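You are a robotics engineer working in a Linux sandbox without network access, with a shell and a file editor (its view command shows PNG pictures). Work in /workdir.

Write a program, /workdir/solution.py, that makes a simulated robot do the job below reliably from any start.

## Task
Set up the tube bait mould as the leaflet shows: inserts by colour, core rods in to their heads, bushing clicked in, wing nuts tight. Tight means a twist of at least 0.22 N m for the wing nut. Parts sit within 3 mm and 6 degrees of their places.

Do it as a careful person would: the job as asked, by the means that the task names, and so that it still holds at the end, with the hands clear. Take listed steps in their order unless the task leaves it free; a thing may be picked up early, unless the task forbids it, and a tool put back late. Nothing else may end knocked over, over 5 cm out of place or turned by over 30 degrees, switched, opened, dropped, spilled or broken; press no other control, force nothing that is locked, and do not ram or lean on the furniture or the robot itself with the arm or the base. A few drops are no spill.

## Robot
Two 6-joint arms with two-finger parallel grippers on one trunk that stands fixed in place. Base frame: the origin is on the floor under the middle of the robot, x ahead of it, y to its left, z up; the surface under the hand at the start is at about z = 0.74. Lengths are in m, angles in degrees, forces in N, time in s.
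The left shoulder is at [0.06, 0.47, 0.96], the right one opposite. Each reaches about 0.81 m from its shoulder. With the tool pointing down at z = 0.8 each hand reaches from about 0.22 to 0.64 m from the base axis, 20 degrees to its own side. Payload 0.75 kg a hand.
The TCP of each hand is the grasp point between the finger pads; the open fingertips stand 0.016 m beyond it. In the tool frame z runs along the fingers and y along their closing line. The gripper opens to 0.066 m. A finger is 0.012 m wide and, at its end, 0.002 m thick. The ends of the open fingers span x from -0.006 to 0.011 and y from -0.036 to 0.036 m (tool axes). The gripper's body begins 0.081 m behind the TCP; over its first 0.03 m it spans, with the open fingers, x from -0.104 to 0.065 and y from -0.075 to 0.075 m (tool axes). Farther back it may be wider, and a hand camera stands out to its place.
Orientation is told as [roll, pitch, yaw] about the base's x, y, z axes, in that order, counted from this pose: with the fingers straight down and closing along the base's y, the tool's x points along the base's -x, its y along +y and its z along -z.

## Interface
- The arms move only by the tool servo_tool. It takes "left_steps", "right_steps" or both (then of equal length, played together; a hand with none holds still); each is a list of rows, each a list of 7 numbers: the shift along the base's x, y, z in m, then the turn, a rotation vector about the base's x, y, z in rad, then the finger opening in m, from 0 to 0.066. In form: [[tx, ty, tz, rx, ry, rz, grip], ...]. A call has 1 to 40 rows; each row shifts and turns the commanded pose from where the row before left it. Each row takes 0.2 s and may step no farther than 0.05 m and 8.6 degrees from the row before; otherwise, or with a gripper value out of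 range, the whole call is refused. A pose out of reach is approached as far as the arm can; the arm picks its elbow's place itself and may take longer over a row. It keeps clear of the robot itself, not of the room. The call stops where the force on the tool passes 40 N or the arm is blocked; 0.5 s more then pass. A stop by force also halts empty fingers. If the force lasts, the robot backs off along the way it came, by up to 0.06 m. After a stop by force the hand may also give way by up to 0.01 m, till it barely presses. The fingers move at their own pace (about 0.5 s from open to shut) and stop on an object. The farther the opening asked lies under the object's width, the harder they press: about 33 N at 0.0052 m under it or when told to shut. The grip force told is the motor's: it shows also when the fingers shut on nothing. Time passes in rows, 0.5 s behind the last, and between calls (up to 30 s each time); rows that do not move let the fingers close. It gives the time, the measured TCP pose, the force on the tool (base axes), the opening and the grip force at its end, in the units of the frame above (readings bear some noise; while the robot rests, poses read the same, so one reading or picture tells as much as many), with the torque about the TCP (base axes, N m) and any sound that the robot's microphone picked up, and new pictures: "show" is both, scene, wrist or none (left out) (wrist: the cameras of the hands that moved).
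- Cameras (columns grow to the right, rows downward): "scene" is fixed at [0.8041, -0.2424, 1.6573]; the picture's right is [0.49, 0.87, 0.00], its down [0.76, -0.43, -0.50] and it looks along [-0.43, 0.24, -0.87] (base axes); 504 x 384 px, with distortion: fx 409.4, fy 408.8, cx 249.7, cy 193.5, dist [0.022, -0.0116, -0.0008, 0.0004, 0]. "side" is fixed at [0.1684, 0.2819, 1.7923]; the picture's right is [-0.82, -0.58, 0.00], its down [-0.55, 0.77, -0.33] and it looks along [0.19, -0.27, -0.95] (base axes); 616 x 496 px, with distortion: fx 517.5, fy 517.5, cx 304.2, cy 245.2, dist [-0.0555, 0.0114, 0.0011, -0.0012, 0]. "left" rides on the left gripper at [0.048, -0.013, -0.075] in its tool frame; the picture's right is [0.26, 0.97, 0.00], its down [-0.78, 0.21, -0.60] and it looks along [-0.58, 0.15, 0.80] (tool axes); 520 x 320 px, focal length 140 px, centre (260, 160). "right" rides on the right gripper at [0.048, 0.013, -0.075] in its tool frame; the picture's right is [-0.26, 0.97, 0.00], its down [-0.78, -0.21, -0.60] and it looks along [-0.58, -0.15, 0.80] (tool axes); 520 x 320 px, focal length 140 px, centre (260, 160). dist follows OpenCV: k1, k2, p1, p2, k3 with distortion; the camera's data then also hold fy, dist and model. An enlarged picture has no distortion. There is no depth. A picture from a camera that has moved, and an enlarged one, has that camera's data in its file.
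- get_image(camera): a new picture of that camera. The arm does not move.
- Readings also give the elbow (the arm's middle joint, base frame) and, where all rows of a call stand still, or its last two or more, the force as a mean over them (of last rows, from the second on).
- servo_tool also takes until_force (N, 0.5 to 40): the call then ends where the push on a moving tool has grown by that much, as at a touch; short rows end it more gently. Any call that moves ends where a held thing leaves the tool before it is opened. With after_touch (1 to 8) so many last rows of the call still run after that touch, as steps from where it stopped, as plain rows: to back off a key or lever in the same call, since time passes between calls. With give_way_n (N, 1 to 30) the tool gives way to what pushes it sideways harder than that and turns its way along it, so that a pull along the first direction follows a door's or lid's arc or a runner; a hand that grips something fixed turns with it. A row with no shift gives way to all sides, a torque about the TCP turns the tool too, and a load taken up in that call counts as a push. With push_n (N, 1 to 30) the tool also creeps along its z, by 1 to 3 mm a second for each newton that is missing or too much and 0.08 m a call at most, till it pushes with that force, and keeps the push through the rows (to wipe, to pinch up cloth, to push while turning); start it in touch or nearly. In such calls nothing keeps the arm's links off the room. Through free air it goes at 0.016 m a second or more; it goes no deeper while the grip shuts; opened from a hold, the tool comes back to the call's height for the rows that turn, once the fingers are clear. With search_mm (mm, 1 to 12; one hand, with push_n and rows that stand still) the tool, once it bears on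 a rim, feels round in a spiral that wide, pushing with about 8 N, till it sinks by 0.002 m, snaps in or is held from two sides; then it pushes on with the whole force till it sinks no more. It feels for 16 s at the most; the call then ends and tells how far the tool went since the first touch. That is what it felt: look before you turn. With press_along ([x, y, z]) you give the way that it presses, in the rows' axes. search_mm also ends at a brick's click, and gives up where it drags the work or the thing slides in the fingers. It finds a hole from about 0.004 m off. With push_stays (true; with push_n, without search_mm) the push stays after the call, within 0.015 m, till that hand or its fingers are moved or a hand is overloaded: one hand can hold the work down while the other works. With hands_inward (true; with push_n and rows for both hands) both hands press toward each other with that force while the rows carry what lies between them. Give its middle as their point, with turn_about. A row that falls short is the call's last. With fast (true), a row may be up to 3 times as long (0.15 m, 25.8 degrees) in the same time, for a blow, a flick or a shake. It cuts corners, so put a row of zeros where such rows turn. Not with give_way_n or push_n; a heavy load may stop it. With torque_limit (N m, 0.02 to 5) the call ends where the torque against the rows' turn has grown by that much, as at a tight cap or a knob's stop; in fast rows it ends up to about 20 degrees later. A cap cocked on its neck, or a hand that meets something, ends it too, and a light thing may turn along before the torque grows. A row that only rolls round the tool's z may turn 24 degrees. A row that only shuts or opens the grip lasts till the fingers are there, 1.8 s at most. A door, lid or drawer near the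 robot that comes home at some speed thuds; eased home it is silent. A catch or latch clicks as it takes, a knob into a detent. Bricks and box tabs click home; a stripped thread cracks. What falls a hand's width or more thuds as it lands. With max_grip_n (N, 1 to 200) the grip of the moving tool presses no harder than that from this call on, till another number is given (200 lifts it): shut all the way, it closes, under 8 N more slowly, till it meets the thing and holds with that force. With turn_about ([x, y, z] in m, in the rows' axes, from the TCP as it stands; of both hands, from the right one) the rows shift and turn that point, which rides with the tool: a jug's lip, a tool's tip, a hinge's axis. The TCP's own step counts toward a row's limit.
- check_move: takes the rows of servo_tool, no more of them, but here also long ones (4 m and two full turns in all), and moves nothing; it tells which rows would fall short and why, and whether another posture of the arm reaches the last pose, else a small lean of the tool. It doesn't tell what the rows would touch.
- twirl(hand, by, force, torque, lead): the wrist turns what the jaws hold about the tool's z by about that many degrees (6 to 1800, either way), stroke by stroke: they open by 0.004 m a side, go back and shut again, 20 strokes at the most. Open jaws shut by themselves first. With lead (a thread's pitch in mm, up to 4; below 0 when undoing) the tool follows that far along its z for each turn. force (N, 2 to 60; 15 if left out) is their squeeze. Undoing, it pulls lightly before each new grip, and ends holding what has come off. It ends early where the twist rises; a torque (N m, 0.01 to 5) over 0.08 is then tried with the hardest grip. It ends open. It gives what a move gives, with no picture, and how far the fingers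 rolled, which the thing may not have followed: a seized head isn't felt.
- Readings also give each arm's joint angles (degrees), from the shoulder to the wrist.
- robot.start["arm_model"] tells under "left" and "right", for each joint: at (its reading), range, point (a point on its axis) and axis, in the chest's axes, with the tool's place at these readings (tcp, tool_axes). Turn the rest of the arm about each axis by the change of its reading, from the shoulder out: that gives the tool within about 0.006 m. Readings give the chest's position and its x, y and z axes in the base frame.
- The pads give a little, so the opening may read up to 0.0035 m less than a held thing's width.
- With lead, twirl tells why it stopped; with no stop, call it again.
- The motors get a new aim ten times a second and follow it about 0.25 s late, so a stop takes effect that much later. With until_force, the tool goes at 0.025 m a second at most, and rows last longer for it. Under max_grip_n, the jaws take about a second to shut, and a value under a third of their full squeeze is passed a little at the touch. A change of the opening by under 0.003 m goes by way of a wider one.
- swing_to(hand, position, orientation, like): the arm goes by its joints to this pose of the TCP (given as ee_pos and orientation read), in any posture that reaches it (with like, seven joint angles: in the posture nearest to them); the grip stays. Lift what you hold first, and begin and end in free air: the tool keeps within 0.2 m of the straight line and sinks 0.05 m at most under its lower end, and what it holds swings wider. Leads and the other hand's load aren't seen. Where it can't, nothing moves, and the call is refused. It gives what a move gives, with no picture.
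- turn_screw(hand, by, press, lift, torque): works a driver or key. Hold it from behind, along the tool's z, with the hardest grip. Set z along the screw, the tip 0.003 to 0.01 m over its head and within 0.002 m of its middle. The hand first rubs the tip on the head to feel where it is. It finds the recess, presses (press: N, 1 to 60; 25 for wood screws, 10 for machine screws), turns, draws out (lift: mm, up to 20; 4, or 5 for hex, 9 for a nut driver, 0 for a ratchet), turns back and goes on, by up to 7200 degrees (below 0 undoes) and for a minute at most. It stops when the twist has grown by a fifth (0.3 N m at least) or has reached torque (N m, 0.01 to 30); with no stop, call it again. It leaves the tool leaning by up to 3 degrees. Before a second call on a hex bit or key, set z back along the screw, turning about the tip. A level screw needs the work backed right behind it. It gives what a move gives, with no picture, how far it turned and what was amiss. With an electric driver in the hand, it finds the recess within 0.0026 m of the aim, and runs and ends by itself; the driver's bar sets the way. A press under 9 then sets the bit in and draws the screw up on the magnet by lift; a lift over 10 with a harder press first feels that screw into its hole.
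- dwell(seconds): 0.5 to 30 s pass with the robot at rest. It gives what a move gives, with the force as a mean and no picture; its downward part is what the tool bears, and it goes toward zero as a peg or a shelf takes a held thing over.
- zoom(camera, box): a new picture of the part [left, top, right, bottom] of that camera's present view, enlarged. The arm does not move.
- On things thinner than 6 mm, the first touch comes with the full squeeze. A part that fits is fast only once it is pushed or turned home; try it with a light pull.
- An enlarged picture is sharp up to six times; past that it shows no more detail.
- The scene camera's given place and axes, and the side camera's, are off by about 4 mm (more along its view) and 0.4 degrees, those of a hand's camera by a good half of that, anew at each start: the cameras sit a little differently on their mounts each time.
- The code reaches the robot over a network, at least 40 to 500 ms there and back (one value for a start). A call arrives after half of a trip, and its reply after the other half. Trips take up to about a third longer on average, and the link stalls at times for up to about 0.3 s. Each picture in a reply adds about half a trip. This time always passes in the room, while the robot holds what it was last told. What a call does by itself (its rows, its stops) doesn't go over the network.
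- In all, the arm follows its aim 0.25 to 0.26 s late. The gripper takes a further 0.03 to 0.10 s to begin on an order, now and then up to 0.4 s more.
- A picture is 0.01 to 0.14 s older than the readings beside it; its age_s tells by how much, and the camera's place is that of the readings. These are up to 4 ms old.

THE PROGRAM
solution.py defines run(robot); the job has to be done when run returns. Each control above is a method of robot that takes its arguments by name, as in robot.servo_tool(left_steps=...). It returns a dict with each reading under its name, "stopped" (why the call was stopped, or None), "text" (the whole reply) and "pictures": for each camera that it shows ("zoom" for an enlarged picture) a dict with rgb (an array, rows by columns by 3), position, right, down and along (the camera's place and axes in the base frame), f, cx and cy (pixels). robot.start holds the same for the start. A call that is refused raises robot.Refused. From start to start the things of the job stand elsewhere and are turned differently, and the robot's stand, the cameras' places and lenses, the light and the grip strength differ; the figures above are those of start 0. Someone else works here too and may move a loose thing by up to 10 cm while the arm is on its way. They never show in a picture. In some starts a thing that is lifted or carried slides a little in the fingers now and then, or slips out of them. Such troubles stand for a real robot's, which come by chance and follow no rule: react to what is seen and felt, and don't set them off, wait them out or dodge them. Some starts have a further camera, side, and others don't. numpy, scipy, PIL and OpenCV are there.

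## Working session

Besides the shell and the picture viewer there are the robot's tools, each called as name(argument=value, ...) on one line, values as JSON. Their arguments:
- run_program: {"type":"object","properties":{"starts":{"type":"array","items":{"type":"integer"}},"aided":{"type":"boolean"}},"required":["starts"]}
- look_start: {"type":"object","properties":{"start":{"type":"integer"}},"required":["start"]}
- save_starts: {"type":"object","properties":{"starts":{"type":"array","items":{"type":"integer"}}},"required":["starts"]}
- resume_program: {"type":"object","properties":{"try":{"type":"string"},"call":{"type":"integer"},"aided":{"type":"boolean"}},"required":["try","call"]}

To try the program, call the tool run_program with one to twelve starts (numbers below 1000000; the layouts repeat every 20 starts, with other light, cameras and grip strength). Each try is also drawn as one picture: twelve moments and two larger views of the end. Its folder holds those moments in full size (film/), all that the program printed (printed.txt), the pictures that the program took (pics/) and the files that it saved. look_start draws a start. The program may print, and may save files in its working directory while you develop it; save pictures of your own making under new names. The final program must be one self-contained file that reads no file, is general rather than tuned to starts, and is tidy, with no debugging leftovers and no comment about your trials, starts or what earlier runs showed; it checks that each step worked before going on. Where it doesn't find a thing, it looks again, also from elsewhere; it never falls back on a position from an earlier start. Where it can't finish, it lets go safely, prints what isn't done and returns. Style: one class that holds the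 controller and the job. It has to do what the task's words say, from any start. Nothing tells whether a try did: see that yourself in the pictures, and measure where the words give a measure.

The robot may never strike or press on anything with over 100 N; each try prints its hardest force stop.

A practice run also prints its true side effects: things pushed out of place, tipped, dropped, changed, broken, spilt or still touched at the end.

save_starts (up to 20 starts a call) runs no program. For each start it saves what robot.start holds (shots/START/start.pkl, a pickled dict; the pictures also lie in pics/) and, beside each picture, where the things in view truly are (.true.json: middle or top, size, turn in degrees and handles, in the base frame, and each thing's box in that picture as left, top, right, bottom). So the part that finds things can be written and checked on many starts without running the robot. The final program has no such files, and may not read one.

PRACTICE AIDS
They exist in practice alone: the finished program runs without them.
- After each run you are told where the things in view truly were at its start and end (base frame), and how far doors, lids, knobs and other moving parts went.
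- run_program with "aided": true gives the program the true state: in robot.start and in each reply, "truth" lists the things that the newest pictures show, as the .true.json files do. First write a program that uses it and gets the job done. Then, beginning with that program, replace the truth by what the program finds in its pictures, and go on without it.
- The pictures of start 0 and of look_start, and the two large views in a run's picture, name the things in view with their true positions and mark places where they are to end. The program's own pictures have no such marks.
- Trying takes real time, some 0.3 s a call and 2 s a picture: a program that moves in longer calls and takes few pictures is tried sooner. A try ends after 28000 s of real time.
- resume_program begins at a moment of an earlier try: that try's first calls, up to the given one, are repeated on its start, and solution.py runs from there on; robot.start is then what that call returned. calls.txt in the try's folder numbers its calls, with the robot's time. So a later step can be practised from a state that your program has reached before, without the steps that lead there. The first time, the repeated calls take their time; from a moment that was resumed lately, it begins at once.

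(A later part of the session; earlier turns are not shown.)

```bash
cd /workdir; cat src/15_kinds.py src/20_image.py
```

```text
# ---------------------------------------------------------------- kinds of parts

def grips(point, width, depth=13, cost=0.0, yaws=(0,), leans=range(0, 360, 10)):
    """Ways to pinch a part at a point (mm): tool poses in its frame, its width there, and what each way costs."""
    axes = tool_axes(np.array(yaws)[:, None] * DEG, np.array(leans) * DEG).reshape(-1, 3, 3)
    return Record(poses=frame((np.array(point) - axes @ (1, 0, depth)) * MM, axes),
                  widths=np.full(len(axes), width * MM), costs=np.full(len(axes), cost))


def presses(top, opening):
    """Ways to set the fingertips' lower corners on the top of a part."""
    leans = np.arange(-40, 41, 10)
    axes = tool_axes(0, leans * DEG)
    corners = np.c_[1 + 6 * np.sign(leans), 0 * leans, np.full(len(leans), 16)]
    return Record(poses=frame((top * Z - np.einsum("nab,nb->na", axes, corners)) * MM, axes), opening=opening * MM)


def resting(model, ups, count):
    """Poses of a model on a floor through the origin, with each of the directions up and turned count ways."""
    axes = (spins(count)[None, :, :3, :3] @ np.array([swing(unit(up), Z) for up in ups])[:, None]).reshape(-1, 3, 3)
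    return frame(np.c_[-(axes @ model.middle)[:, :2], -(axes[:, 2] @ model.corners.T).min(1)], axes)


def distinct(poses, symmetries):
    """Leaves out the poses that look like an earlier one."""
    likeness = np.einsum("isk,jk->isj", (poses[:, None] @ symmetries)[..., :3, :3].reshape(len(poses), -1, 9),
                         poses[:, :3, :3].reshape(-1, 9)).max(1)
    return poses[~np.tril(likeness > 2.999, -1).any(1)]


def kind_of(name, model, ups, symmetries, holds=(), entry=0, course=((0, 0),), **more):
    """What is known of a kind of part.

    ups: the directions that point up when it rests, the usual one first. entry: the height above its seat (mm)
    at which it meets the rim. course: the places that it passes in the fingers, each as a shift along (mm)
    and a turn about (degrees) its own z from the seat.
    """
    kind = Record(name=name, shape=model, ups=unit(np.array(ups)), symmetries=symmetries, fits=symmetries,
                  rests=[distinct(resting(model, [up], 48), symmetries) for up in ups], entry=entry * MM,
                  course=[frame(shift * MM * Z, about(2, yaw * DEG)) for shift, yaw in course],
                  points=np.vstack([skin(body, max(0.005, model.radius / 8)) for body in model.bodies]),
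                  slack=max(MM, 0.05 * model.radius), large=model.radius > 0.06, weight=0.0, presses=None)
    if holds:
        kind.grips = Record(**{key: np.concatenate([vars(way)[key] for way in holds]) for key in vars(holds[0])})
    vars(kind).update(more)
    return kind


def part_kinds():
    round_, halves = spins(24), spins(2)
    either_end = np.vstack([round_, round_ @ frame(axes=about(0, np.pi))])
    kinds = [
        kind_of("mould", mould_shape(), [Z], spins(1)),
        kind_of("guide pin", pin_shape(), [Z, X], either_end,
                [grips((0, 0, 9), 12, 12), grips((0, 0, 3), 12, 13, 0.5), grips((0, 0, 5), 12, 15.5, 1.5)],
                entry=14, course=[(6, 0)], presses=presses(15, 0)),
        kind_of("insert", insert_shape(), [Z, Y, -Z, X], halves,
                [grips((0, 0, 4.5), 19.7), grips((0, 0, 0), 19.7, 13, 0.5), grips((0, 0, -1), 25.7, 12, 1, [90])],
                entry=9.7, course=[(5, 0)], presses=presses(7.5, 12)),
        kind_of("core rod", rod_shape(), [X - 0.055 * Z, X], round_,
                [grips((0, 0, -10), 14.3), grips((0, 0, -10), 14.3, 14.5, 0.7)], entry=4, course=[(-4, 0), (0, 0)]),
        kind_of("lid", lid_shape(), [Z], spins(1),
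                [grips((*KNOB, 31), 27.6, 8, 0, range(0, 360, 15), range(-30, 36, 5))], entry=25, weight=6.5),
        kind_of("bushing", bushing_shape(), [Z, -Z, X], round_,
                [grips((0, 0, 8), 25, 12), grips((0, 0, 5), 25, 12, 0.5)], entry=11, course=[(4, 0)],
                presses=presses(12, 19)),
        kind_of("washer", washer_shape(), [Z], either_end,
                [grips((0, 0, 0), 23.9), grips((0, 0, 1), 23.9, 15, 1.5)], entry=12.5, course=[(7, 0)]),
        kind_of("wing nut", nut_shape(), [Z, Y, Y - 0.53 * Z], halves,
                [grips((0, 0, 6), 16.9, 12), grips((0, 0, 15), 41, 12, 3, [90])], course=[(0, 0), (0, -45)],
                fits=round_)]
    return {kind.name: kind for kind in kinds}


def leaflet(kinds):
    """The leaflet's steps in their order, each with its seat in the mould's frame."""
    rows = [k * POCKET_PITCH for k in range(2, -3, -1)]
    seats = ([("guide pin", (*at, 1)) for at in PIN_HOLES] + [("insert", (POCKET_X, y, -2)) for y in rows]
             + [("core rod", (-50, y, 0)) for y in rows] + [("lid", (0, 0, 0)), ("bushing", (*SPRUE, LID_HEIGHT))]
             + [("washer", (*at, LID_HEIGHT + 2.5)) for at in STUDS] + [("wing nut", (*at, STUD_HEIGHT)) for at in STUDS])
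    return [Record(kind=kinds[name], seat=frame(np.array(place) * MM, about(1, np.pi / 2 * (name == "core rod"))),
                   tints=[], thing=None, done=False) for name, place in seats]


def levelled(kind, pose):
    """The pose set exactly on the nearest of the part's resting sides, if it nearly is on one."""
    ups = (kind.ups @ (pose @ kind.symmetries)[:, :3, :3].swapaxes(1, 2)).reshape(-1, 3)
    up = ups[ups[:, 2].argmax()]
    if angle(up, Z) > 6 * DEG:
        return pose
    return twisted(pose, np.r_[0, 0, 0, turn_vector(swing(up, Z))], carry(pose, kind.shape.middle))


def middle_of(thing):
    return carry(thing.pose, thing.kind.shape.middle)


CELL = 0.08
GROUND_X, GROUND_Y = np.arange(0.2, 0.75, 0.004), np.arange(-0.55, 0.65, 0.004)


# ---------------------------------------------------------------- edges in pictures

def make_shot(picture):
    axes = Rotation.from_matrix(np.array([picture[k] for k in ("right", "down", "along")]).T).as_matrix()
    rgb = np.ascontiguousarray(picture["rgb"])
    return Record(rgb=rgb, image=cv2.GaussianBlur(rgb.astype(np.float32), (0, 0), 0.7) + 30, f=picture["f"],
                  centre=np.array([picture["cx"], picture["cy"]]), size=np.array(rgb.shape[1::-1]),
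                  pose=frame(picture["position"], axes), covers=[], maps={})


def pixels(shot, points):
    local = carry(inverse(shot.pose), points)
    return local[..., :2] / np.maximum(local[..., 2:], 1e-3) * shot.f + shot.centre


def rays(shot, uv):
    flat = (np.asarray(uv, float) - shot.centre) / shot.f
    return unit(np.concatenate([flat, np.ones_like(flat[..., :1])], -1) @ shot.pose[:3, :3].T)


def sample(image, uv):
    grid = (uv - 0.5).astype(np.float32).reshape(len(uv), -1, 2)
    values = cv2.remap(image, grid, None, cv2.INTER_LINEAR, borderMode=cv2.BORDER_REPLICATE)
    return values.reshape(*uv.shape[:-1], -1)


def in_view(shot, points):
    """Which points are inside the picture and not behind one of the shot's covers."""
    uv, eye = pixels(shot, points), shot.pose[:3, 3]
    seen = (uv > 3).all(1) & (uv < shot.size - 3).all(1) & ((points - eye) @ shot.pose[:3, 2] > 0.02)
    for model, pose, margin in shot.covers:
        way, middle = points - eye, carry(pose, model.middle) - eye
        along = np.clip(way @ middle / (way * way).sum(1), 0, 1)
        near = seen & (np.linalg.norm(middle - along[:, None] * way, axis=1) < model.radius + margin)
        if near.any():
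            back = inverse(pose)
            seen[near] = ~hidden(model, carry(back, points[near]), carry(back, eye), margin)
    return seen


def visible_edges(shot, model, pose, covered=True):
    """The model's edge samples that the shot should show, in the model's frame."""
    edges = seen_edges(model, carry(inverse(pose), shot.pose[:3, 3]))
    return edges[in_view(shot, carry(pose, edges[:, :3]))] if covered else edges


def project_edges(shot, edges, poses):
    """Camera-frame points, pixels and picture normals of edge samples, for one or many poses."""
    relative = inverse(shot.pose) @ poses
    axes = relative[..., :3, :3].swapaxes(-1, -2)
    points, directions = edges[..., :3] @ axes + relative[..., None, :3, 3], edges[..., 3:] @ axes
    depth = np.maximum(points[..., 2:], 1e-3)
    along = unit(directions[..., :2] - points[..., :2] * directions[..., 2:] / depth)
    return points, points[..., :2] / depth * shot.f + shot.centre, along[..., ::-1] * (-1, 1)


def tints(shot, points):
    """The colour at each point, as two numbers that do not depend on brightness."""
    return np.log(sample(shot.image, pixels(shot, points))) @ np.array([[0.82, 0], [-0.41, 0.71], [-0.41, -0.71]])


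def edge_candidates(shot, uv, normals, reach):
    """Offsets along each normal at which the picture has an edge, and how distinct each is (0 to 1)."""
    steps, sideways = np.arange(-reach - 2, reach + 3.0), normals[:, ::-1] * (1, -1)
    grid = (uv[:, None, None] + steps[None, :, None, None] * normals[:, None, None]
            + np.array([-1.5, 0, 1.5])[None, None, :, None] * sideways[:, None, None])
    profile = sample(shot.image, grid).mean(2)
    slope = np.linalg.norm(profile[:, 2:] - profile[:, :-2], axis=2) / 2
    before, here, after = slope[:, :-2], slope[:, 1:-1], slope[:, 2:]
    contrast = np.where((here >= before) & (here > after), here, 0) / profile[:, 2:-2].mean(2)
    fraction = np.clip(0.5 * (before - after) / np.minimum(before - 2 * here + after, -1e-9), -0.5, 0.5)
    rows, best = np.arange(len(uv))[:, None], np.argsort(-contrast, 1)[:, :4]
    contrast = contrast[rows, best] ** 2
    return steps[2:-2][best] + fraction[rows, best], contrast / (contrast + 0.04 ** 2)


def edge_maps(shot, step):
    """For eight directions and every step pixels, how near an edge of that direction is (0 to 255)."""
    if not shot.maps:
        logarithm = np.log(shot.image)
        gx, gy = (cv2.Sobel(logarithm, -1, *order, scale=1 / 8) for order in ((1, 0), (0, 1)))
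        xx, yy, xy = (gx * gx).sum(2), (gy * gy).sum(2), (gx * gy).sum(2)
        strength, direction = (xx + yy) / (xx + yy + 0.05 ** 2), 0.5 * np.arctan2(2 * xy, xx - yy)
        shot.maps[0] = [(255 * strength * np.exp(-8 * np.sin(direction - k * np.pi / 8) ** 2)).astype(np.uint8)
                        for k in range(8)]
    if step not in shot.maps:
        disc = cv2.getStructuringElement(cv2.MORPH_ELLIPSE, (2 * step + 1,) * 2)
        maps = np.array([cv2.GaussianBlur(cv2.dilate(layer, disc), (0, 0), step * 0.7)[step // 2::step, step // 2::step]
                         for layer in shot.maps[0]])
        shot.maps[step] = np.maximum(maps - 0.5 * np.roll(maps, 4, 0), 0).astype(np.uint8)
    return shot.maps[step]


def template(model, direction):
    """A fixed number of the edge samples that show from about this direction."""
    if direction not in model.templates:
        edges = seen_edges(model, model.middle + 0.2 * unit(np.array(direction)))
        count = 64 if model.radius < 0.06 else 160
        model.templates[direction] = edges[np.linspace(0, len(edges) - 1, count).astype(int)]
    return model.templates[direction]


def sweep(shots, model, poses, offsets, slack):
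    """How well the model's edges lie on those of the shots, for each pose and each shift of it (0 to 1)."""
    centre, scores = carry(poses[0], model.middle), np.zeros((len(poses), len(offsets)), np.float32)
    for shot in shots:
        eyes = unit((inverse(poses) @ shot.pose[:, 3])[:, :3] - model.middle)
        edges = np.array([template(model, tuple(eye)) for eye in np.round(eyes * 5).astype(int).tolist()])
        _, uv, normals = project_edges(shot, edges, poses)
        layer = np.round(np.arctan2(normals[..., 1], normals[..., 0]) / np.pi * 8).astype(int) % 8
        step = max(1, round(slack * shot.f / norm(centre - shot.pose[:3, 3])))
        shifts = np.round((pixels(shot, centre + offsets) - pixels(shot, centre)) / step).clip(-90, 90).astype(int)
        low, size = shifts.min(0), np.ptp(shifts, axis=0) + 1
        maps = np.pad(edge_maps(shot, step), ((0, 0), (size[1],) * 2, (size[0],) * 2))
        windows = sliding_window_view(maps, size[::-1], (1, 2))
        u, v = np.moveaxis(np.clip(uv // step + low + size, 0, np.array(windows.shape[2:0:-1]) - 1).astype(int), -1, 0)
        for k in range(0, len(poses), 50):
            sums = windows[layer[k:k + 50], v[k:k + 50], u[k:k + 50]].sum(1, dtype=np.uint16)
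            scores[k:k + 50] += sums[:, shifts[:, 1] - low[1], shifts[:, 0] - low[0]] / (255 * edges.shape[1])
    return scores / len(shots)


def guesses(shots, model, poses, offsets, slack, count, apart=0.0):
    """The best few (score, pose) of a sweep: of different poses, or at least so far apart."""
    scores, best = sweep(shots, model, poses, offsets, slack), []
    for _ in range(count):
        pose, offset = np.unravel_index(scores.argmax(), scores.shape)
        if scores[pose, offset] > 0:
            best.append((float(scores[pose, offset]), shifted(poses[pose], offsets[offset])))
        if apart:
            scores[:, np.linalg.norm(offsets - offsets[offset], axis=1) < apart] = 0
        else:
            scores[(poses[:, :3, :3] * poses[pose, :3, :3]).sum((1, 2)) > 1 + 2 * np.cos(20 * DEG)] = 0
    return best


def fit(shots, model, prior, covariance, start=None, centre=None, coarse=4.0, fine=0.7):
    """Fits the model's pose to the edges in the shots, held to a prior pose with that covariance of its twist.

    Edges are sought first coarse and at last fine pixels away. The score is the share of them that was found.
    """
    centre = prior[:3, 3] if centre is None else centre
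    stiffness = np.linalg.inv(covariance + 1e-12 * np.eye(6))
    twist = np.zeros(6)
    if start is not None:
        twist[3:] = turn_vector(start[:3, :3] @ prior[:3, :3].T)
        twist[:3] = start[:3, 3] - twisted(prior, twist, centre)[:3, 3]
    result = Record(pose=prior, twist=np.zeros(6), score=0.0, count=0, information=np.zeros((6, 6)))
    edges = None
    widths = [*np.geomspace(max(coarse, fine), fine, int(3 * np.log(max(coarse / fine, 1))) + 2), fine]
    for stage, width in enumerate(widths):
        pose, rows = twisted(prior, twist, centre), []
        if stage % 3 == 0:
            edges = [visible_edges(shot, model, pose) for shot in shots]
        for shot, seen in zip(shots, edges):
            if len(seen):
                points, uv, normals = project_edges(shot, seen, pose)
                pull = np.c_[normals, -(normals * points[:, :2]).sum(1) / points[:, 2]] * shot.f / points[:, 2:]
                pull = pull @ shot.pose[:3, :3].T
                lever = np.cross(carry(pose, seen[:, :3]) - centre - twist[:3], pull)
                noise = np.hypot(0.9, 0.35 * MM * shot.f / points[:, 2])
                rows.append((np.hstack([pull, lever]), noise, *edge_candidates(shot, uv, normals, int(2.5 * width + 2))))
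        if sum(len(row[0]) for row in rows) < 12:
            return result
        jacobian, noise, offsets, weights = (np.concatenate(column) for column in zip(*rows))
        step = np.zeros(6)
        for _ in range(4):
            share = weights * np.exp(-0.5 * ((offsets - (jacobian @ step)[:, None]) / width) ** 2)
            share /= share.sum(1)[:, None] + 0.15
            weight = 1 / (noise ** 2 + width ** 2)
            information = jacobian.T @ (jacobian * (share.sum(1) * weight)[:, None])
            step = np.linalg.solve(information + stiffness,
                                   jacobian.T @ ((share * offsets).sum(1) * weight) - stiffness @ twist)
        twist = np.r_[twist[:3] + step[:3], turn_vector(turn(step[3:]) @ turn(twist[3:]))]
    return Record(pose=twisted(prior, twist, centre), twist=twist, score=float(share.sum(1).mean()),
                  count=len(share), information=information)


def scale_of(shot, pose):
    """Pixels for each metre at that pose."""
    return shot.f / norm(pose[:3, 3] - shot.pose[:3, 3])


def match(shot, model, prior, covariance, centre=None):
    """A fit that also starts from the best places of a sweep, if the covariance lets the model be far off."""
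    middle = carry(prior, model.middle)
    across, yaw = (3 * np.sqrt(v) for v in (max(covariance[0, 0], covariance[1, 1]), covariance[5, 5]))
    slack = max(0.8 * MM, (across + min(yaw, 0.3) * model.radius) / 14)
    starts = [prior]
    if across * scale_of(shot, prior) > 10:
        steps, turns = (np.arange(-int(n), int(n) + 1) for n in (across / slack, yaw * model.radius / slack / 1.5))
        poses = np.array([twisted(prior, np.r_[0, 0, 0, k * 1.5 * slack / model.radius * Z], middle) for k in turns])
        starts += [pose for _, pose in guesses([shot], model, poses, lattice(steps, steps, [0]) * slack, slack, 2,
                                               3 * slack)]
    coarse = max(4.0, 1.2 * slack * scale_of(shot, prior))
    return max((fit([shot], model, prior, covariance, start, centre, coarse) for start in starts),
               key=lambda found: found.score)


def agree(shots, model, prior, covariance):
    """A fit to several shots that may disagree a little; each shot scores it after a small fit of its own."""
    scale = scale_of(shots[0], prior)
    found = fit(shots, model, prior, covariance, centre=carry(prior, model.middle),
                coarse=min(14.0, (1.5 * MM + 0.03 * model.radius) * scale), fine=max(1.0, 0.4 * MM * scale))
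    singles = [fit([shot], model, found.pose, doubt(0.6, 0.6, 0.6, 0.6)) for shot in shots]
    found.score = float(np.mean([single.score for single in singles]))
    return found


def tint_of(shot, model, pose):
    """The colour of a small part."""
    points = model.middle + 0.75 * (seen_edges(model, carry(inverse(pose), shot.pose[:3, 3]))[:, :3] - model.middle)
    return np.median(tints(shot, carry(pose, points)), 0)
```

```bash
cd /workdir; cat src/30_arm.py src/40_motion.py
```

```text
# ---------------------------------------------------------------- arms

JOINT_AXES = (2, 1, 1, 2, 1, 2)
JOINT_LOW = np.array([-110, -70, 32, -150, 13, -168]) * DEG
JOINT_HIGH = np.array([110, 66, 165, 150, 120, 168]) * DEG
DEAD_BAND = np.array([0.12, 0.82, 0.35, 0.15, 0.2, 0.15]) * DEG
TREMOR = np.array([0.08, 0.14, 0.15, 0.17, 0.2, 0.2]) * DEG


def read_tool(reply, hand):
    axes = Rotation.from_euler("xyz", reply[f"{hand}_orientation"], degrees=True).as_matrix()
    return frame(reply[f"{hand}_ee_pos"], axes @ TOOL_DOWN)


def make_arm(start, hand):
    """An arm as a chain that stands upright when all its joints are at zero."""
    model = start["arm_model"][hand]
    points, axes = np.array(model["point"]), np.array(model["axis"])
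    shoulder, elbow, wrist = points[[1, 3, 5]]
    upper = turn(-axes[0] * model["at"][0] * DEG) @ turn(-axes[1] * model["at"][1] * DEG) @ (elbow - shoulder)
    links = np.array([0 * Z, upper * (1, 0, 1), norm(wrist - elbow) * Z, 0 * Z, 0 * Z, norm(model["tcp"] - wrist) * Z])
    view = make_shot(start["pictures"][hand])
    arm = Record(name=hand, shoulder=shoulder + start["chest position"], links=links, view=view,
                 camera=inverse(read_tool(start, hand)) @ view.pose, grip=FULL_OPEN, width=FULL_OPEN, load=None,
                 slot=slice(15 * HANDS.index(hand), 15 * HANDS.index(hand) + 15), direction=np.zeros(6),
                 weight=0.0, fix=frame(), astray=True, parked=False, mat_tint=None)
    arm.q = solve(arm, read_tool(start, hand))
    arm.aim = arm.q
    arm.lead = np.c_[np.zeros(6), DEAD_BAND, np.array([0, -1.6, -1.2, 0, 0, 0]) * DEG, np.full(6, -0.3 * DEG)]
    arm.lead_doubt = np.array([spread(0.3 * DEG, 0.3 * band, DEG, 0.3 * DEG) for band in DEAD_BAND])
    return arm


def forward(arm, q):
    """The tool's pose, and each joint's place and axis, for one or many sets of joint angles."""
    axes, place, places, directions = np.eye(3), np.broadcast_to(arm.shoulder, q[..., :3].shape), [], []
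    for k, axis in enumerate(JOINT_AXES):
        axes = axes @ about(axis, q[..., k])
        places.append(place)
        directions.append(axes[..., axis])
        place = place + axes @ arm.links[k]
    return frame(place, axes), np.stack(places, -2), np.stack(directions, -2)


def solve(arm, poses):
    """Joint angles with the elbow up; out of reach the elbow comes out straight."""
    x, y, z = np.moveaxis(poses[..., :3, 3] - arm.links[5, 2] * poses[..., :3, 2] - arm.shoulder, -1, 0)
    upper, fore, crank = norm(arm.links[1]), norm(arm.links[2]), np.arctan2(arm.links[1, 0], arm.links[1, 2])
    bend = np.arccos(np.clip((x * x + y * y + z * z - upper ** 2 - fore ** 2) / (2 * upper * fore), -1, 1))
    slope = np.arctan2(np.hypot(x, y), z) - np.arctan2(fore * np.sin(bend), upper + fore * np.cos(bend))
    waist = np.arctan2(y, x)
    rest = about(1, -slope - bend) @ about(2, -waist) @ poses[..., :3, :3]
    return np.stack([waist, slope - crank, bend + crank, np.arctan2(rest[..., 1, 2], rest[..., 0, 2]),
                     np.arccos(np.clip(rest[..., 2, 2], -1, 1)), np.arctan2(rest[..., 2, 1], -rest[..., 2, 0])], -1)


def strain(q):
    """How awkward postures are: it grows near the joints' limits and is infinite past them."""
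    room = np.minimum(q - JOINT_LOW, JOINT_HIGH - q) / (np.array([20, 10, 30, 70, 25, 25]) * DEG)
    return np.where((room < 0).any(-1), np.inf, (np.clip(1 - room, 0, 1) ** 2).sum(-1))


def lead_terms(arm, q, direction):
    """What the motors' aim must lead each joint by: a constant, its friction, the arm's weight and the load's."""
    tool, places, axes = forward(arm, q)
    weight = (tool[:3, 3] + places[5]) / 2
    return np.c_[np.ones(6), direction, np.cross(axes, weight - places) @ -Z,
                 np.cross(axes, tool[:3, 3] - places) @ -Z * arm.weight]


def learn_lead(arm, moved):
    """A Kalman step for each joint that has just slid freely, or that stuck although it should have."""
    terms = lead_terms(arm, arm.q, arm.direction)
    surprise = arm.aim - arm.q - (arm.lead * terms).sum(1)
    telling = (np.abs(arm.direction) == 1) & ((moved * arm.direction > 0.1 * DEG) | (surprise * arm.direction > 0))
    arm.lead_doubt[:, 0, 0] += (0.25 * TREMOR) ** 2 + (0.003 * np.minimum(np.abs(moved).max(), 1)) ** 2
    shared = np.einsum("jab,jb->ja", arm.lead_doubt, terms)
    gain = shared * (telling / ((shared * terms).sum(1) + TREMOR ** 2))[:, None]
    arm.lead += gain * surprise[:, None]
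    arm.lead_doubt -= gain[:, :, None] * shared[:, None]


def blend(start, end, step=0.012, turn_step=4 * DEG):
    """Poses along the straight way from one pose to another, slowing towards the end."""
    twist = difference(end, start)
    count = int(1.5 * max(norm(twist[:3]) / step, norm(twist[3:]) / turn_step)) + 1
    return np.array([twisted(start, twist * share) for share in np.sin(np.arange(1, count + 1) / count * np.pi / 2)])



class MouldSetter:
    """The controller of both arms, and the job."""

    def __init__(self, robot):
        self.robot, self.reply, self.sounds = robot, robot.start, ""
        self.arms = [make_arm(robot.start, hand) for hand in HANDS]
        self.errors, self.doubt = np.zeros(34), np.zeros((34, 34))
        self.fingers = [finger_shape(side) for side in (-1, 1)]
        self.hand, self.rough_hand = hand_points(4 * MM), hand_points(12 * MM)
        self.kinds = part_kinds()
        self.steps = leaflet(self.kinds)
        self.mould, self.landmark, self.things = None, self.kinds["mould"], []
        self.mat_level, self.mat = TABLE_LEVEL + MAT_HEIGHT * MM, None
        self.bare = np.zeros((len(GROUND_X), len(GROUND_Y)), np.uint8)
        self.random = np.random.default_rng(0)

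    # ------------------------------------------------------------ where the hands truly are

    def tool(self, arm, q=None):
        errors = self.errors[arm.slot]
        return arm.fix @ shifted(forward(arm, (arm.q if q is None else q) + errors[:6])[0], errors[12:])

    def joints(self, arm, poses):
        errors = self.errors[arm.slot]
        return solve(arm, shifted(inverse(arm.fix) @ poses, -errors[12:])) - errors[:6]

    def mount(self, arm):
        return twisted(arm.camera, self.errors[arm.slot][6:12])

    def forget(self, arm):
        """Starts the estimate of an arm's errors anew: joint offsets, the camera's mount, the shoulder's place."""
        self.errors[arm.slot] = self.doubt[arm.slot] = self.doubt[:, arm.slot] = 0
        self.doubt[arm.slot, arm.slot] = spread(*[DEG] * 3, *[3 * DEG] * 3, *[2.5 * MM] * 3, *[0.25 * DEG] * 3,
                                                *[3 * MM] * 3)
        arm.fix = frame()

    # ------------------------------------------------------------ moving

    def take(self, reply):
        self.reply = reply
        self.sounds += "".join(row for row in reply["text"].splitlines() if row.startswith("heard"))
        for arm in self.arms:
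            arm.q, arm.width = solve(arm, read_tool(reply, arm.name)), reply[f"{arm.name}_width"]
            if arm.load:
                arm.load.pose = self.tool(arm) @ arm.load.held

    def drive(self, arm, path, free=True, **options):
        """Follows joint angles row by row, with the aim leading by friction and sag. Gives why it stopped."""
        start = before = arm.q
        aims = [arm.aim]
        for q in path:
            arm.direction = np.clip(arm.direction + (q - before) / (0.04 * DEG), -1, 1)
            aims.append(q + (arm.lead * lead_terms(arm, q, arm.direction)).sum(1))
            before = q
        poses = forward(arm, np.array(aims))[0]
        rows = []
        for last, pose in zip(poses, poses[1:]):
            step = difference(pose, last)
            count = int(max(norm(step[:3]) / 0.049, norm(step[3:]) / (8.5 * DEG))) + 1
            rows += [[*map(float, step / count), float(arm.grip)]] * count
        arm.aim, arm.parked = aims[-1], False
        for first in range(0, len(rows), 40):
            self.take(self.robot.servo_tool(**{f"{arm.name}_steps": rows[first:first + 40]}, **options))
            if self.reply["stopped"] or "out of reach" in self.reply["text"]:
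                self.relax(arm)
                arm.astray = True
                return self.reply["stopped"] or "out of reach"
        if free and not arm.astray:
            learn_lead(arm, arm.q - start)
        return None

    def relax(self, arm):
        """Notes the aim at which each joint is in the middle of its friction."""
        arm.direction = np.zeros(6)
        arm.aim = arm.q + (arm.lead * lead_terms(arm, arm.q, arm.direction)).sum(1)

    def renew_aim(self, arm):
        """In free air: gives the commanded pose a known value again, as is needed after a stop."""
        self.relax(arm)
        pose = forward(arm, arm.aim)[0]
        angles = Rotation.from_matrix(pose[:3, :3] @ TOOL_DOWN).as_euler("xyz", degrees=True)
        self.take(self.robot.swing_to(hand=arm.name, position=pose[:3, 3].tolist(), orientation=angles.tolist()))
        arm.astray = False

    def follow(self, arm, poses, free=True):
        """Drives through tool poses; a stop or a lost part is an error."""
        stopped = self.drive(arm, self.joints(arm, poses), free)
        if arm.load and arm.width < 2 * MM:
            name = self.unload(arm).kind.name
            raise RuntimeError(f"the {name} left the fingers")
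        if stopped:
            raise RuntimeError(f"the {arm.name} arm stopped: {stopped}")

    def glide(self, arm, pose, step=0.012, free=True):
        self.follow(arm, blend(self.tool(arm), pose, step), free)

    def settle(self, arm, pose, tolerance, tries=3):
        """Glides to a pose, and again while the soft joints leave the tool off it. Gives what is left."""
        for _ in range(tries):
            self.glide(arm, pose, 0.008)
            miss = difference(pose, self.tool(arm))[:3]
            if norm(miss * (1, 1, 0.4)) < tolerance:
                break
        return norm(miss)

    def set_grip(self, arm, width):
        """Moves the fingers while the arm stays put."""
        before = arm.aim
        self.relax(arm)
        step = difference(forward(arm, arm.aim)[0], forward(arm, before)[0])
        rows = [[*map(float, step / 2), arm.grip]] * 2 + [[0.0] * 6 + [float(np.clip(width, 0, FULL_OPEN))]]
        arm.grip = rows[-1][-1]
        self.take(self.robot.servo_tool(**{f"{arm.name}_steps": rows}))

    def unload(self, arm):
        thing, arm.load, arm.weight = arm.load, None, 0.0
        return thing

    def withdraw(self, arm, height=0.035):
        """Moves the hand up, square to the fingers' closing line so that it clears what lies between them."""
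        tool = self.tool(arm)
        self.glide(arm, shifted(tool, height * unit(Z - tool[:3, 1] * tool[2, 1])), 0.01, free=False)

    def travel(self, arm, pose):
        """Goes to a pose by the joints, raised wherever the hand or its load would come near something."""
        for other in self.arms:
            if other is not arm and not other.parked and pose is not None:
                self.park(other)
        self.fly(arm, pose)

    def park(self, arm):
        self.fly(arm, frame((0.3, arm.shoulder[1], 1.0), tool_axes(0)))
        arm.parked = True

    def fly(self, arm, pose):
        arm.fix = frame()
        relief = self.relief(0.02, arm.load, lowest=self.mat_level + 0.03)
        if arm.astray:
            lift = 0.01 - self.gaps(self.tool(arm)[None], arm.width, [relief], self.hand_and_load(arm))[0, 0]
            if lift > 0.003:
                self.glide(arm, shifted(self.tool(arm), min(lift, 0.08) * Z), free=False)
            self.renew_aim(arm)
        start, change = self.tool(arm), self.joints(arm, pose) - arm.q
        marks = self.tool(arm, arm.q + np.linspace(0, 1, 11)[:, None] * change)
        length = np.abs([difference(b, a) for a, b in zip(marks, marks[1:])]).sum(0)
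        count = int(1.5 * max(norm(length[:3]) / 0.04, norm(length[3:]) / (8 * DEG))) + 3
        way = self.tool(arm, arm.q + (1 - np.cos(np.linspace(0, np.pi, count)))[:, None] / 2 * change)
        needed = way[:, 2, 3] + 0.01 - self.gaps(way, arm.width, [relief], self.hand_and_load(arm))[0]
        way[:, 2, 3] = np.maximum(way[:, 2, 3], np.minimum(maximum_filter1d(needed, 5), way[:, 2, 3] + 0.1))
        self.follow(arm, np.vstack([blend(start, way[0], 0.02), way[1:-1], blend(way[-1], pose, 0.015)]))
```

```bash
cd /workdir; cat src/50_seeing.py src/60_planning.py; cat dev/exp.py dev/core.py dev/harness.py dev/t16.py
```

```text
    # ------------------------------------------------------------ looking

    def aim_shot(self, arm, shot, subject=None):
        """Gives a shot the camera's true pose and all that may hide the subject."""
        tool = self.tool(arm)
        shot.pose = tool @ self.mount(arm)
        shot.covers = [(model, tool @ frame(side * arm.width / 2 * Y), 0.7 * MM)
                       for side, model in zip((-1, 1), self.fingers)]
        for thing in self.things:
            if thing is arm.load and thing is not subject:
                shot.covers.append((thing.kind.shape, tool @ thing.held, 2 * MM))
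            elif thing.local is not None and thing is not subject:
                shot.covers.append((thing.kind.shape, thing.pose, -0.5 * MM if thing.kind.large else 0.3 * MM))
        return shot

    def look(self, arm, points, margin, subject=None):
        """An enlarged picture of these points from the hand's camera."""
        view = self.aim_shot(arm, arm.view)
        size, rim = view.size, margin * view.f / norm(np.mean(points, 0) - view.pose[:3, 3])
        uv = np.clip(pixels(view, points), 0, size)
        half = size / 2 * np.clip(((np.ptp(uv, axis=0) + 2 * rim) / size).max(), 1 / 6, 1)
        middle = np.clip((uv.min(0) + uv.max(0)) / 2, half, size - half)
        box = [int(round(v)) for v in (*(middle - half), *(middle + half))]
        shot = make_shot(self.robot.zoom(camera=arm.name, box=box)["pictures"]["zoom"])
        arm.q = solve(arm, shot.pose @ inverse(arm.camera))
        return self.aim_shot(arm, shot, subject)

    def look_at(self, arm, thing, margin):
        return self.look(arm, carry(thing.pose, thing.kind.shape.corners), margin, thing)

    def viewpoints(self, arm, point, distances):
        """Tool poses from which the camera sees a point past the fingers, its lines of sight, and their costs."""
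        yaw, lean, distance = lattice(np.arange(0, 360, 15) * DEG, np.arange(-35, 46, 10) * DEG, distances).T
        axes = tool_axes(yaw, lean)
        sights = axes @ unit(Z - 0.15 * X)
        poses = frame(point - distance[:, None] * sights - axes @ arm.camera[:3, 3], axes)
        costs = strain(self.joints(arm, poses)) + 25 * (distance - min(distances))
        relief = self.relief(0.02, lowest=self.mat_level + 0.025)
        costs[self.gaps(poses, arm.width, [relief], self.rough_hand)[0] < 0.005] = np.inf
        return poses, sights, costs

    def visit(self, arm, point, distance, slant, unlike=(), subject=None):
        """Brings the camera to see a point at about that slant from upright, and not along the given sights."""
        poses, sights, costs = self.viewpoints(arm, point, distance + np.array([0, 0.02, 0.05]))
        costs += ((np.arccos(-sights[:, 2]) - slant) / (15 * DEG)) ** 2
        costs += 0.4 * np.linalg.norm(self.joints(arm, poses) - arm.q, axis=1)
        for sight in unlike:
            costs += np.clip(40 - np.arccos(np.clip(sights @ sight, -1, 1)) / DEG, 0, None) ** 2 / 50
        for k in np.argsort(costs)[:40] if subject else ():
            arm.view.pose = poses[k] @ arm.camera
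            arm.view.covers = self.aim_shot(arm, Record(), subject).covers[2:]
            costs[k] -= 4 * in_view(arm.view, carry(subject.pose, subject.kind.points)).mean()
        if not np.isfinite(costs.min()):
            return None
        self.travel(arm, poses[costs.argmin()])
        return sights[costs.argmin()]

    def nearest_arm(self, point):
        return min(self.arms, key=lambda arm: norm(point - arm.shoulder) + 0.1 * arm.parked)

    # ------------------------------------------------------------ calibrating on the mould

    def see_mould(self, arm, centre):
        """Fits the mould in a picture and corrects the arm's errors by it (a Kalman step).

        What the errors do not explain is kept as a fix for this posture. Gives the shot, or None if it failed.
        """
        arm.fix = frame()
        mould, model = self.mould, self.landmark.shape
        subject = next(thing for thing in self.things if thing.kind is self.landmark)
        shot = self.look(arm, carry(mould.pose, model.corners), 0.004 + 2 * np.sqrt(self.doubt[30, 30]), subject)
        _, places, axes = forward(arm, arm.q + self.errors[arm.slot][:6])
        tool = self.tool(arm)[:3, :3].T
        effects = np.zeros((34, 6))
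        effects[arm.slot] = -np.block([[np.cross(axes, centre - places), axes], [tool, 0 * tool],
                                       [np.cross(tool, centre - shot.pose[:3, 3]), tool], [np.eye(3), 0 * tool]])
        effects[30:] = np.vstack([np.eye(6)[:3], np.r_[np.cross(Z, centre - mould.pose[:3, 3]), Z]])
        for slid in (0.15, 4):
            prior = self.doubt + spread(*[0] * 30, slid * MM, slid * MM, 0, slid * 0.4 * DEG)
            covariance = effects.T @ prior @ effects
            covariance += 0.01 * np.diag(np.diag(covariance)) + doubt(0.5, 0.5, 0.2, 0.2)
            found, stiffness = match(shot, model, mould.pose, covariance, centre), np.linalg.inv(covariance)
            if found.score > 0.45 and found.count > 60 and found.twist @ stiffness @ found.twist < 40:
                break
        else:
            return None
        seen = inverse(shot.pose) @ found.pose
        gain = prior @ effects @ stiffness
        change = gain @ found.twist
        self.errors += change
        self.doubt = prior - gain @ (covariance - np.linalg.inv(stiffness + found.information)) @ gain.T
        self.place_mould(twisted(mould.pose, np.r_[change[30:33], 0, 0, change[33]]))
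        arm.fix = mould.pose @ inverse(self.aim_shot(arm, shot).pose @ seen)
        shot.surprise = norm(found.twist[:3]) + 0.05 * norm(found.twist[3:])
        return self.aim_shot(arm, shot, subject)

    def place_mould(self, pose):
        self.mat_level = pose[2, 3] - MOULD_HEIGHT * MM
        for thing in self.things:
            if thing.local is not None:
                thing.pose = pose @ thing.local

    def find_mould(self):
        """Seeks the mould, or its lid once that is on, and takes its place as a first estimate."""
        best = None
        for sighting in self.scan([self.landmark], np.array([0.45, 0, 0])):
            if best is None or sighting.score > best.score:
                best = sighting
            if best.score > 0.6:
                break
        if best is None:
            raise RuntimeError("the mould was not found")
        if self.mould is None:
            self.mould = Record(kind=self.landmark, pose=None, local=frame(), score=1.0)
            self.things.append(self.mould)
        place = np.r_[best.pose[:2, 3], self.mat_level + MOULD_HEIGHT * MM]
        self.place_mould(frame(place, about(2, heading(best.pose[:3, 0]))))
        self.doubt[30:] = self.doubt[:, 30:] = 0
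        self.doubt[30:, 30:] = spread(15 * MM, 15 * MM, 2 * MM, 4 * DEG)

    def calibrate(self, arm):
        """Looks at the mould from unlike postures until a picture holds no surprise."""
        self.forget(arm)
        postures, agreed = [], 0
        for count in range(10):
            centre = self.mould.pose[:3, 3]
            poses, _, costs = self.viewpoints(arm, centre, (0.16, 0.19) if postures else (0.24, 0.28))
            angles = self.joints(arm, poses)
            costs[poses[:, 0, 3] > centre[0] + 0.03] = np.inf
            if postures:
                costs -= 2 * np.min([np.linalg.norm(angles - q, axis=1) for q in postures], 0)
            else:
                costs += 2 * np.abs(poses[:, 0, 1]) + 0.3 * np.abs(angles[:, 5]) + self.random.random(len(costs)) / 2
            self.travel(arm, poses[costs.argmin()])
            postures.append(arm.q)
            shot = self.see_mould(arm, centre)
            if shot:
                self.note_colours(arm, shot)
                agreed += 1
                if agreed >= 5 and shot.surprise < 2.5 * MM:
                    return True
            elif count + 1 - agreed > agreed:
                break
        return False

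    def note_colours(self, arm, shot):
        """Reads the mat's colour round the mould, and the dots that tell which insert goes where."""
        round_about = carry(self.mould.pose, np.vstack([ring((0, y, -MOULD_HEIGHT), 80, 8) for y in (-50, 50)])[:, :3])
        shot.covers.append((self.mould.kind.shape, self.mould.pose, -0.3 * MM))
        if arm.mat_tint is None:
            arm.mat_tint = np.median(tints(shot, round_about[in_view(shot, round_about)]), 0)
        for step in self.steps:
            if step.kind.name == "insert" and not step.thing:
                y = step.seat[1, 3] / MM
                dots = np.vstack([ring((POCKET_X, y, -POCKET_DEPTH), 4), ring((-50, y, -17), 1.5, 1, Y, Z)])
                dots = carry(self.mould.pose, dots[:, :3])
                dots = dots[in_view(shot, dots)]
                step.tints += list(tints(shot, dots)) if len(dots) else []

    # ------------------------------------------------------------ finding things

    def scan(self, kinds, near, reach=1.0):
        """Looks over the table cell by cell, beginning near a point, and yields what may be of these kinds."""
        shift = self.random.uniform(-0.01, 0.01)
        cells = lattice(np.arange(0.27, 0.7, CELL) + shift, np.arange(-0.48, 0.6, CELL) + shift, [self.mat_level])
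        cells = [cell for cell in cells if norm((cell - near)[:2]) < reach]
        square = lattice((-0.5, 0.5), (-0.5, 0.5), [0]) * CELL
        while cells:
            first = min(cells, key=lambda cell: norm((cell - near)[:2]))
            arm, found = self.nearest_arm(first), []
            self.visit(arm, first, 0.27, self.random.uniform(0, 15) * DEG)
            view = self.aim_shot(arm, arm.view)
            view.covers = view.covers[:2]
            seen = [cell is first or angle(view.pose[:3, 3] - cell, Z) < 36 * DEG
                    and in_view(view, cell + 1.3 * np.vstack([square, square * X, square * Y])).all() for cell in cells]
            wide = self.look(arm, first + 8 * square, 0) if any(kind.large for kind in kinds) else None
            for cell in [cell for cell, ok in zip(cells, seen) if ok]:
                tile = None if all(kind.large for kind in kinds) else self.look(arm, cell + square, 0.03)
                if tile and self.mat is None:
                    self.note_ground(arm, tile, cell)
                for kind in kinds:
                    found += self.sightings(wide if kind.large else tile, kind, cell)
            cells = [cell for cell, ok in zip(cells, seen) if not ok]
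            yield from sorted(found, key=lambda thing: -thing.score)

    def sightings(self, shot, kind, cell):
        """What looks like that kind in a cell of the table."""
        shot.covers = shot.covers[:2]
        steps = np.arange(-CELL / 2, CELL / 2 + kind.slack, kind.slack)
        found = []
        for rank, rests in enumerate(kind.rests):
            for likeness, pose in guesses([shot], kind.shape, shifted(rests, cell), lattice(steps, steps, [0]),
                                          kind.slack, 3, 0.02):
                if likeness > 0.3:
                    fitted = fit([shot], kind.shape, pose, doubt(6, 6, 3 if kind.large else 1, 6),
                                 coarse=1.5 * kind.slack * scale_of(shot, pose), fine=1.0)
                    if fitted.score > 0.3:
                        found.append(Record(kind=kind, pose=fitted.pose, score=fitted.score - 0.1 * (rank > 0),
                                            likeness=likeness, local=None, tint=tint_of(shot, kind.shape, fitted.pose)))
        return found

    def note_ground(self, arm, shot, cell):
        """Marks where a cell of the table shows bare mat."""
        rows, columns = (np.flatnonzero(np.abs(axis - at) < CELL / 2 + 0.002)
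                         for axis, at in zip((GROUND_X, GROUND_Y), cell))
        points = lattice(GROUND_X[rows], GROUND_Y[columns], [self.mat_level])
        alike = np.linalg.norm(tints(shot, points) - arm.mat_tint, axis=1) < 0.1
        self.bare[np.ix_(rows, columns)] = alike.reshape(len(rows), len(columns))

    # ------------------------------------------------------------ room for the hands

    def relief(self, margin, without=None, lowest=0.0):
        """A map of heights, a cell for each mm, with everything on the table grown sideways by the margin."""
        bodies = [lattice((-0.1, 0.19), (-1, 1), [0.835])]
        if self.mat is not None:
            bodies.append(np.c_[self.mat, np.full(4, self.mat_level)])
            behind = self.mat[:, 0].max()
            bodies += [lattice((behind + 0.04 + rise / 3, 1), (-1, 1), [self.mat_level + rise + 0.04])
                       for rise in np.arange(0, 0.25, 0.04)]
        bodies += [carry(thing.pose, body) for thing in self.things if thing is not without
                   for body in thing.kind.shape.bodies]
        heights = np.full((900, 1800), max(lowest, self.mat_level - MAT_HEIGHT * MM), np.float32)
        for body in sorted(bodies, key=lambda body: body[:, 2].max()):
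            top = float(body[:, 2].max())
            if top > lowest:
                outline = cv2.convexHull(np.round((body[:, 1::-1] + (0.9, 0)) / MM * 8).astype(np.int32))
                cv2.fillConvexPoly(heights, outline, top, shift=3)
                cv2.polylines(heights, [outline], True, top, max(1, round(2 * margin / MM)), shift=3)
        return heights

    def hand_and_load(self, arm):
        if not arm.load:
            return self.hand
        points = carry(arm.load.held, arm.load.kind.points)
        return np.vstack([self.hand, np.c_[points, np.zeros(len(points))]])

    def gaps(self, poses, openings, reliefs, points):
        """For each map and each tool pose, the height of the hand's lowest point above the map."""
        half = np.broadcast_to(openings, len(poses))[:, None, None] / 2
        matrices = np.concatenate([poses[:, :3, :3], half * poses[:, :3, 1:2], poses[:, :3, 3:]], 2).astype(np.float32)
        columns = np.c_[points, np.ones(len(points))].T.astype(np.float32)
        gaps = np.zeros((len(reliefs), len(poses)))
        for k in range(0, len(poses), 400):
            x, y, z = (matrices[k:k + 400] @ columns).swapaxes(0, 1)
            cells = (x / MM + 0.5).clip(0, 899).astype(int) * 1800 + (y / MM + 900.5).clip(0, 1799).astype(int)
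            gaps[:, k:k + 400] = [(z - relief.take(cells)).min(1) for relief in reliefs]
        return gaps

from harness import *
def run(robot):
    R=Proxy(robot); J=MouldSetter(R); p=R.p
    see=J.see_mould
    def see2(arm,c):
        s=see(arm,c); e=J.errors[arm.slot]; p('cal',arm.name,None if s is None else mm(s.surprise),(e[:6]/DEG).round(1),mm(e[6:9]),mm(e[12:]),mm(J.mould.pose[:3,3]),round(heading(J.mould.pose[:3,0])/DEG,2)); return s
    J.see_mould=see2; t=time.process_time()
    J.find_mould(); p('mould',mm(J.mould.pose[:3,3]),heading(J.mould.pose[:3,0])/DEG,time.process_time()-t)
    for a in J.arms: p('calibrated',J.calibrate(a),a.mat_tint,time.process_time()-t)
    p([np.median(s.tints,0).round(2) for s in J.steps if s.tints])
    tiles=[]
    def sight(shot,kind,cell):
        if kind.name in('lid','washer'): tiles.append((kind.name,cell,{k:v for k,v in vars(shot).items() if k not in('image','maps')}))
        return []
    J.sightings=sight
    list(J.scan([J.kinds['lid'],J.kinds['washer']],np.array([.45,-.5,0])))
    del J.robot,J.see_mould,J.sightings
    pickle.dump((vars(J),tiles),open('tiles.pkl','wb')); p('done',R.last['clock'])
"""Loads the pieces of the program for development."""
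import glob,pickle,sys,os,time,traceback
SRC=os.environ.get('SRC','/workdir/src')
_src=''.join(open(f).read() for f in sorted(glob.glob(SRC+'/*.py')))
open('/workdir/dev/_built.py','w').write(_src) if os.getcwd().startswith('/workdir/dev') else None
import linecache
linecache.cache['built']=(len(_src),None,_src.splitlines(True),'built')
exec(compile(_src,'built','exec'))
from PIL import Image
np.set_printoptions(precision=4,suppress=True,linewidth=200)
def overlay(shot,items,crop=None,k=2,size=None,dot=14):
    im=cv2.resize(shot.rgb,None,fx=k,fy=k,interpolation=cv2.INTER_CUBIC)
    allp=[]
    for model,pose in items:
        e=visible_edges(shot,model,pose)
        if len(e)==0: continue
        uv=pixels(shot,carry(pose,e[:,:3])); allp.append(uv)
        for p in uv: cv2.circle(im,(int(p[0]*k*16-8),int(p[1]*k*16-8)),dot,(255,0,255),-1,cv2.LINE_AA,4)
    if crop and allp:
        uv=np.vstack(allp)*k; c=(uv.min(0)+uv.max(0))/2; r=np.ptp(uv,axis=0).max()*.6+8
        im=cv2.resize(cv2.getRectSubPix(im,(int(2*r),int(2*r)),tuple(map(float,c))),(crop,crop),interpolation=cv2.INTER_AREA)
    return im
def grid(ims,cols,f='/workdir/v/a.png'):
    h=max(i.shape[0] for i in ims);w=max(i.shape[1] for i in ims)
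    W=np.zeros((h*((len(ims)+cols-1)//cols),w*cols,3),np.uint8)
    for k,i in enumerate(ims): W[k//cols*h:k//cols*h+i.shape[0],k%cols*w:k%cols*w+i.shape[1]]=i
    Image.fromarray(W).save(f)
def mm(v): return np.round(np.asarray(v)*1000,1)
def tw(t): return f'{mm(t[:3])}mm {np.round(t[3:]/DEG,2)}deg'
"""Development wrapper: logs every call, keeps checkpoints, replays logs offline."""
from core import *
import json
class Proxy:
    def __init__(s,robot,n0=0):
        s.robot=robot; s.start=robot.start; s.Refused=getattr(robot,'Refused',RuntimeError); s.n=n0
        s.f=open('calls.pkl','wb'); pickle.dump(('start',{},robot.start),s.f); s.out=open('log.txt','w'); s.last=robot.start
    def p(s,*a): print(f'[{s.n}]',*a,file=s.out,flush=True)
    def __getattr__(s,name):
        def f(**kw):
            r=getattr(s.robot,name)(**kw); s.n+=1
            pickle.dump((name,kw,r,s.n),s.f); s.f.flush()
            if 'left_ee_pos' in r: s.last=r
            t=[l for l in r['text'].split('\n') if l and not l.startswith(('clock','left_','right_','chest','left joints','right joints'))]
            if name!='zoom' and (r['stopped'] or t): s.p('   ',name,'stopped:',r['stopped'],'|',' / '.join(t)[:400])
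            return r
        return f
def true_things(start):
    out={}
    for f in glob.glob(f'/workdir/shots/{start%20}/pics/*.true.json'):
        for t in json.load(open(f))['things']: out[(t['name'],tuple(t['centre']))]=t
    return list(out.values())
def start_number(): return int(os.getcwd().rsplit('start',1)[1].split('_')[0])
def true_mould(start):
    rods=sorted(t['centre'] for t in true_things(start) if t['name']=='core rod')
    w=sorted(t['centre'] for t in true_things(start) if 'washer' in t['name'])
    return frame([w[0][0]+.075,min(a[1] for a in w)-.225,.777])
def load_calls(d):
    f=open(d+'/calls.pkl','rb'); L=[]
    while True:
        try: L.append(pickle.load(f))
        except EOFError: return L
def load_shot(d,n,L=None):
    L=L or load_calls(d); c=L[n]; cam,p=list(c[2]['pictures'].items())[0]
    if 'rgb' not in p: p=dict(p,rgb=np.array(Image.open(sorted(glob.glob(d+'/pics/*zoom.png'))[sum(x[0]=='zoom' for x in L[:n])]).convert('RGB')))
    return make_shot(p),c[1].get('camera',cam)
def rectify(shot,origin,u,v,ur,vr,res=0.0001,grid_mm=5,gain=1):
    us=np.arange(*ur,res*1000); vs=np.arange(*vr,res*1000)
    P=origin+(us[None,:,None]*u+vs[:,None,None]*v)*MM
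    im=np.clip(sample(shot.rgb,pixels(shot,P)).astype(float)*gain,0,255).astype(np.uint8).copy()
    for a in np.arange(np.ceil(ur[0]/grid_mm)*grid_mm,ur[1],grid_mm):
        k=int(round((a-ur[0])/res/1000)); im[::5,min(k,im.shape[1]-1)]=(255,255,0); cv2.putText(im,'%d'%a,(k,10),0,.35,(255,255,0))
    for a in np.arange(np.ceil(vr[0]/grid_mm)*grid_mm,vr[1],grid_mm):
        k=int(round((a-vr[0])/res/1000)); im[min(k,im.shape[0]-1),::5]=(255,255,0); cv2.putText(im,'%d'%a,(0,k),0,.35,(255,255,0))
    return im
from harness import *
t=time.time(); J=MouldSetter(Record(start=pickle.load(open('/workdir/shots/4/start.pkl','rb')))); print(time.time()-t,len(J.hand),len(J.rough_hand))
for k in J.kinds.values(): print(k.name,[len(r) for r in k.rests],len(k.points),len(k.grips.poses) if hasattr(k,'grips') else 0)
for st in range(0,20,3):
    J=MouldSetter(Record(start=pickle.load(open(f'/workdir/shots/{st}/start.pkl','rb')))); a=J.arms[0]; t=time.time()
    s=J.aim_shot(a,a.view); F=sum([J.sightings(s,J.kinds['mould'],c) for c in lattice(np.arange(.35,.6,.08),np.arange(-.16,.2,.08),[.751])],[])
    F.sort(key=lambda f:-f.score); print(st,round(time.time()-t,1),mm(true_mould(st)[:2,3]),[(round(f.score,2),round(f.likeness,2),mm(f.pose[:3,3]).tolist(),round(heading(f.pose[:3,0])/DEG)) for f in F[:3]])
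```

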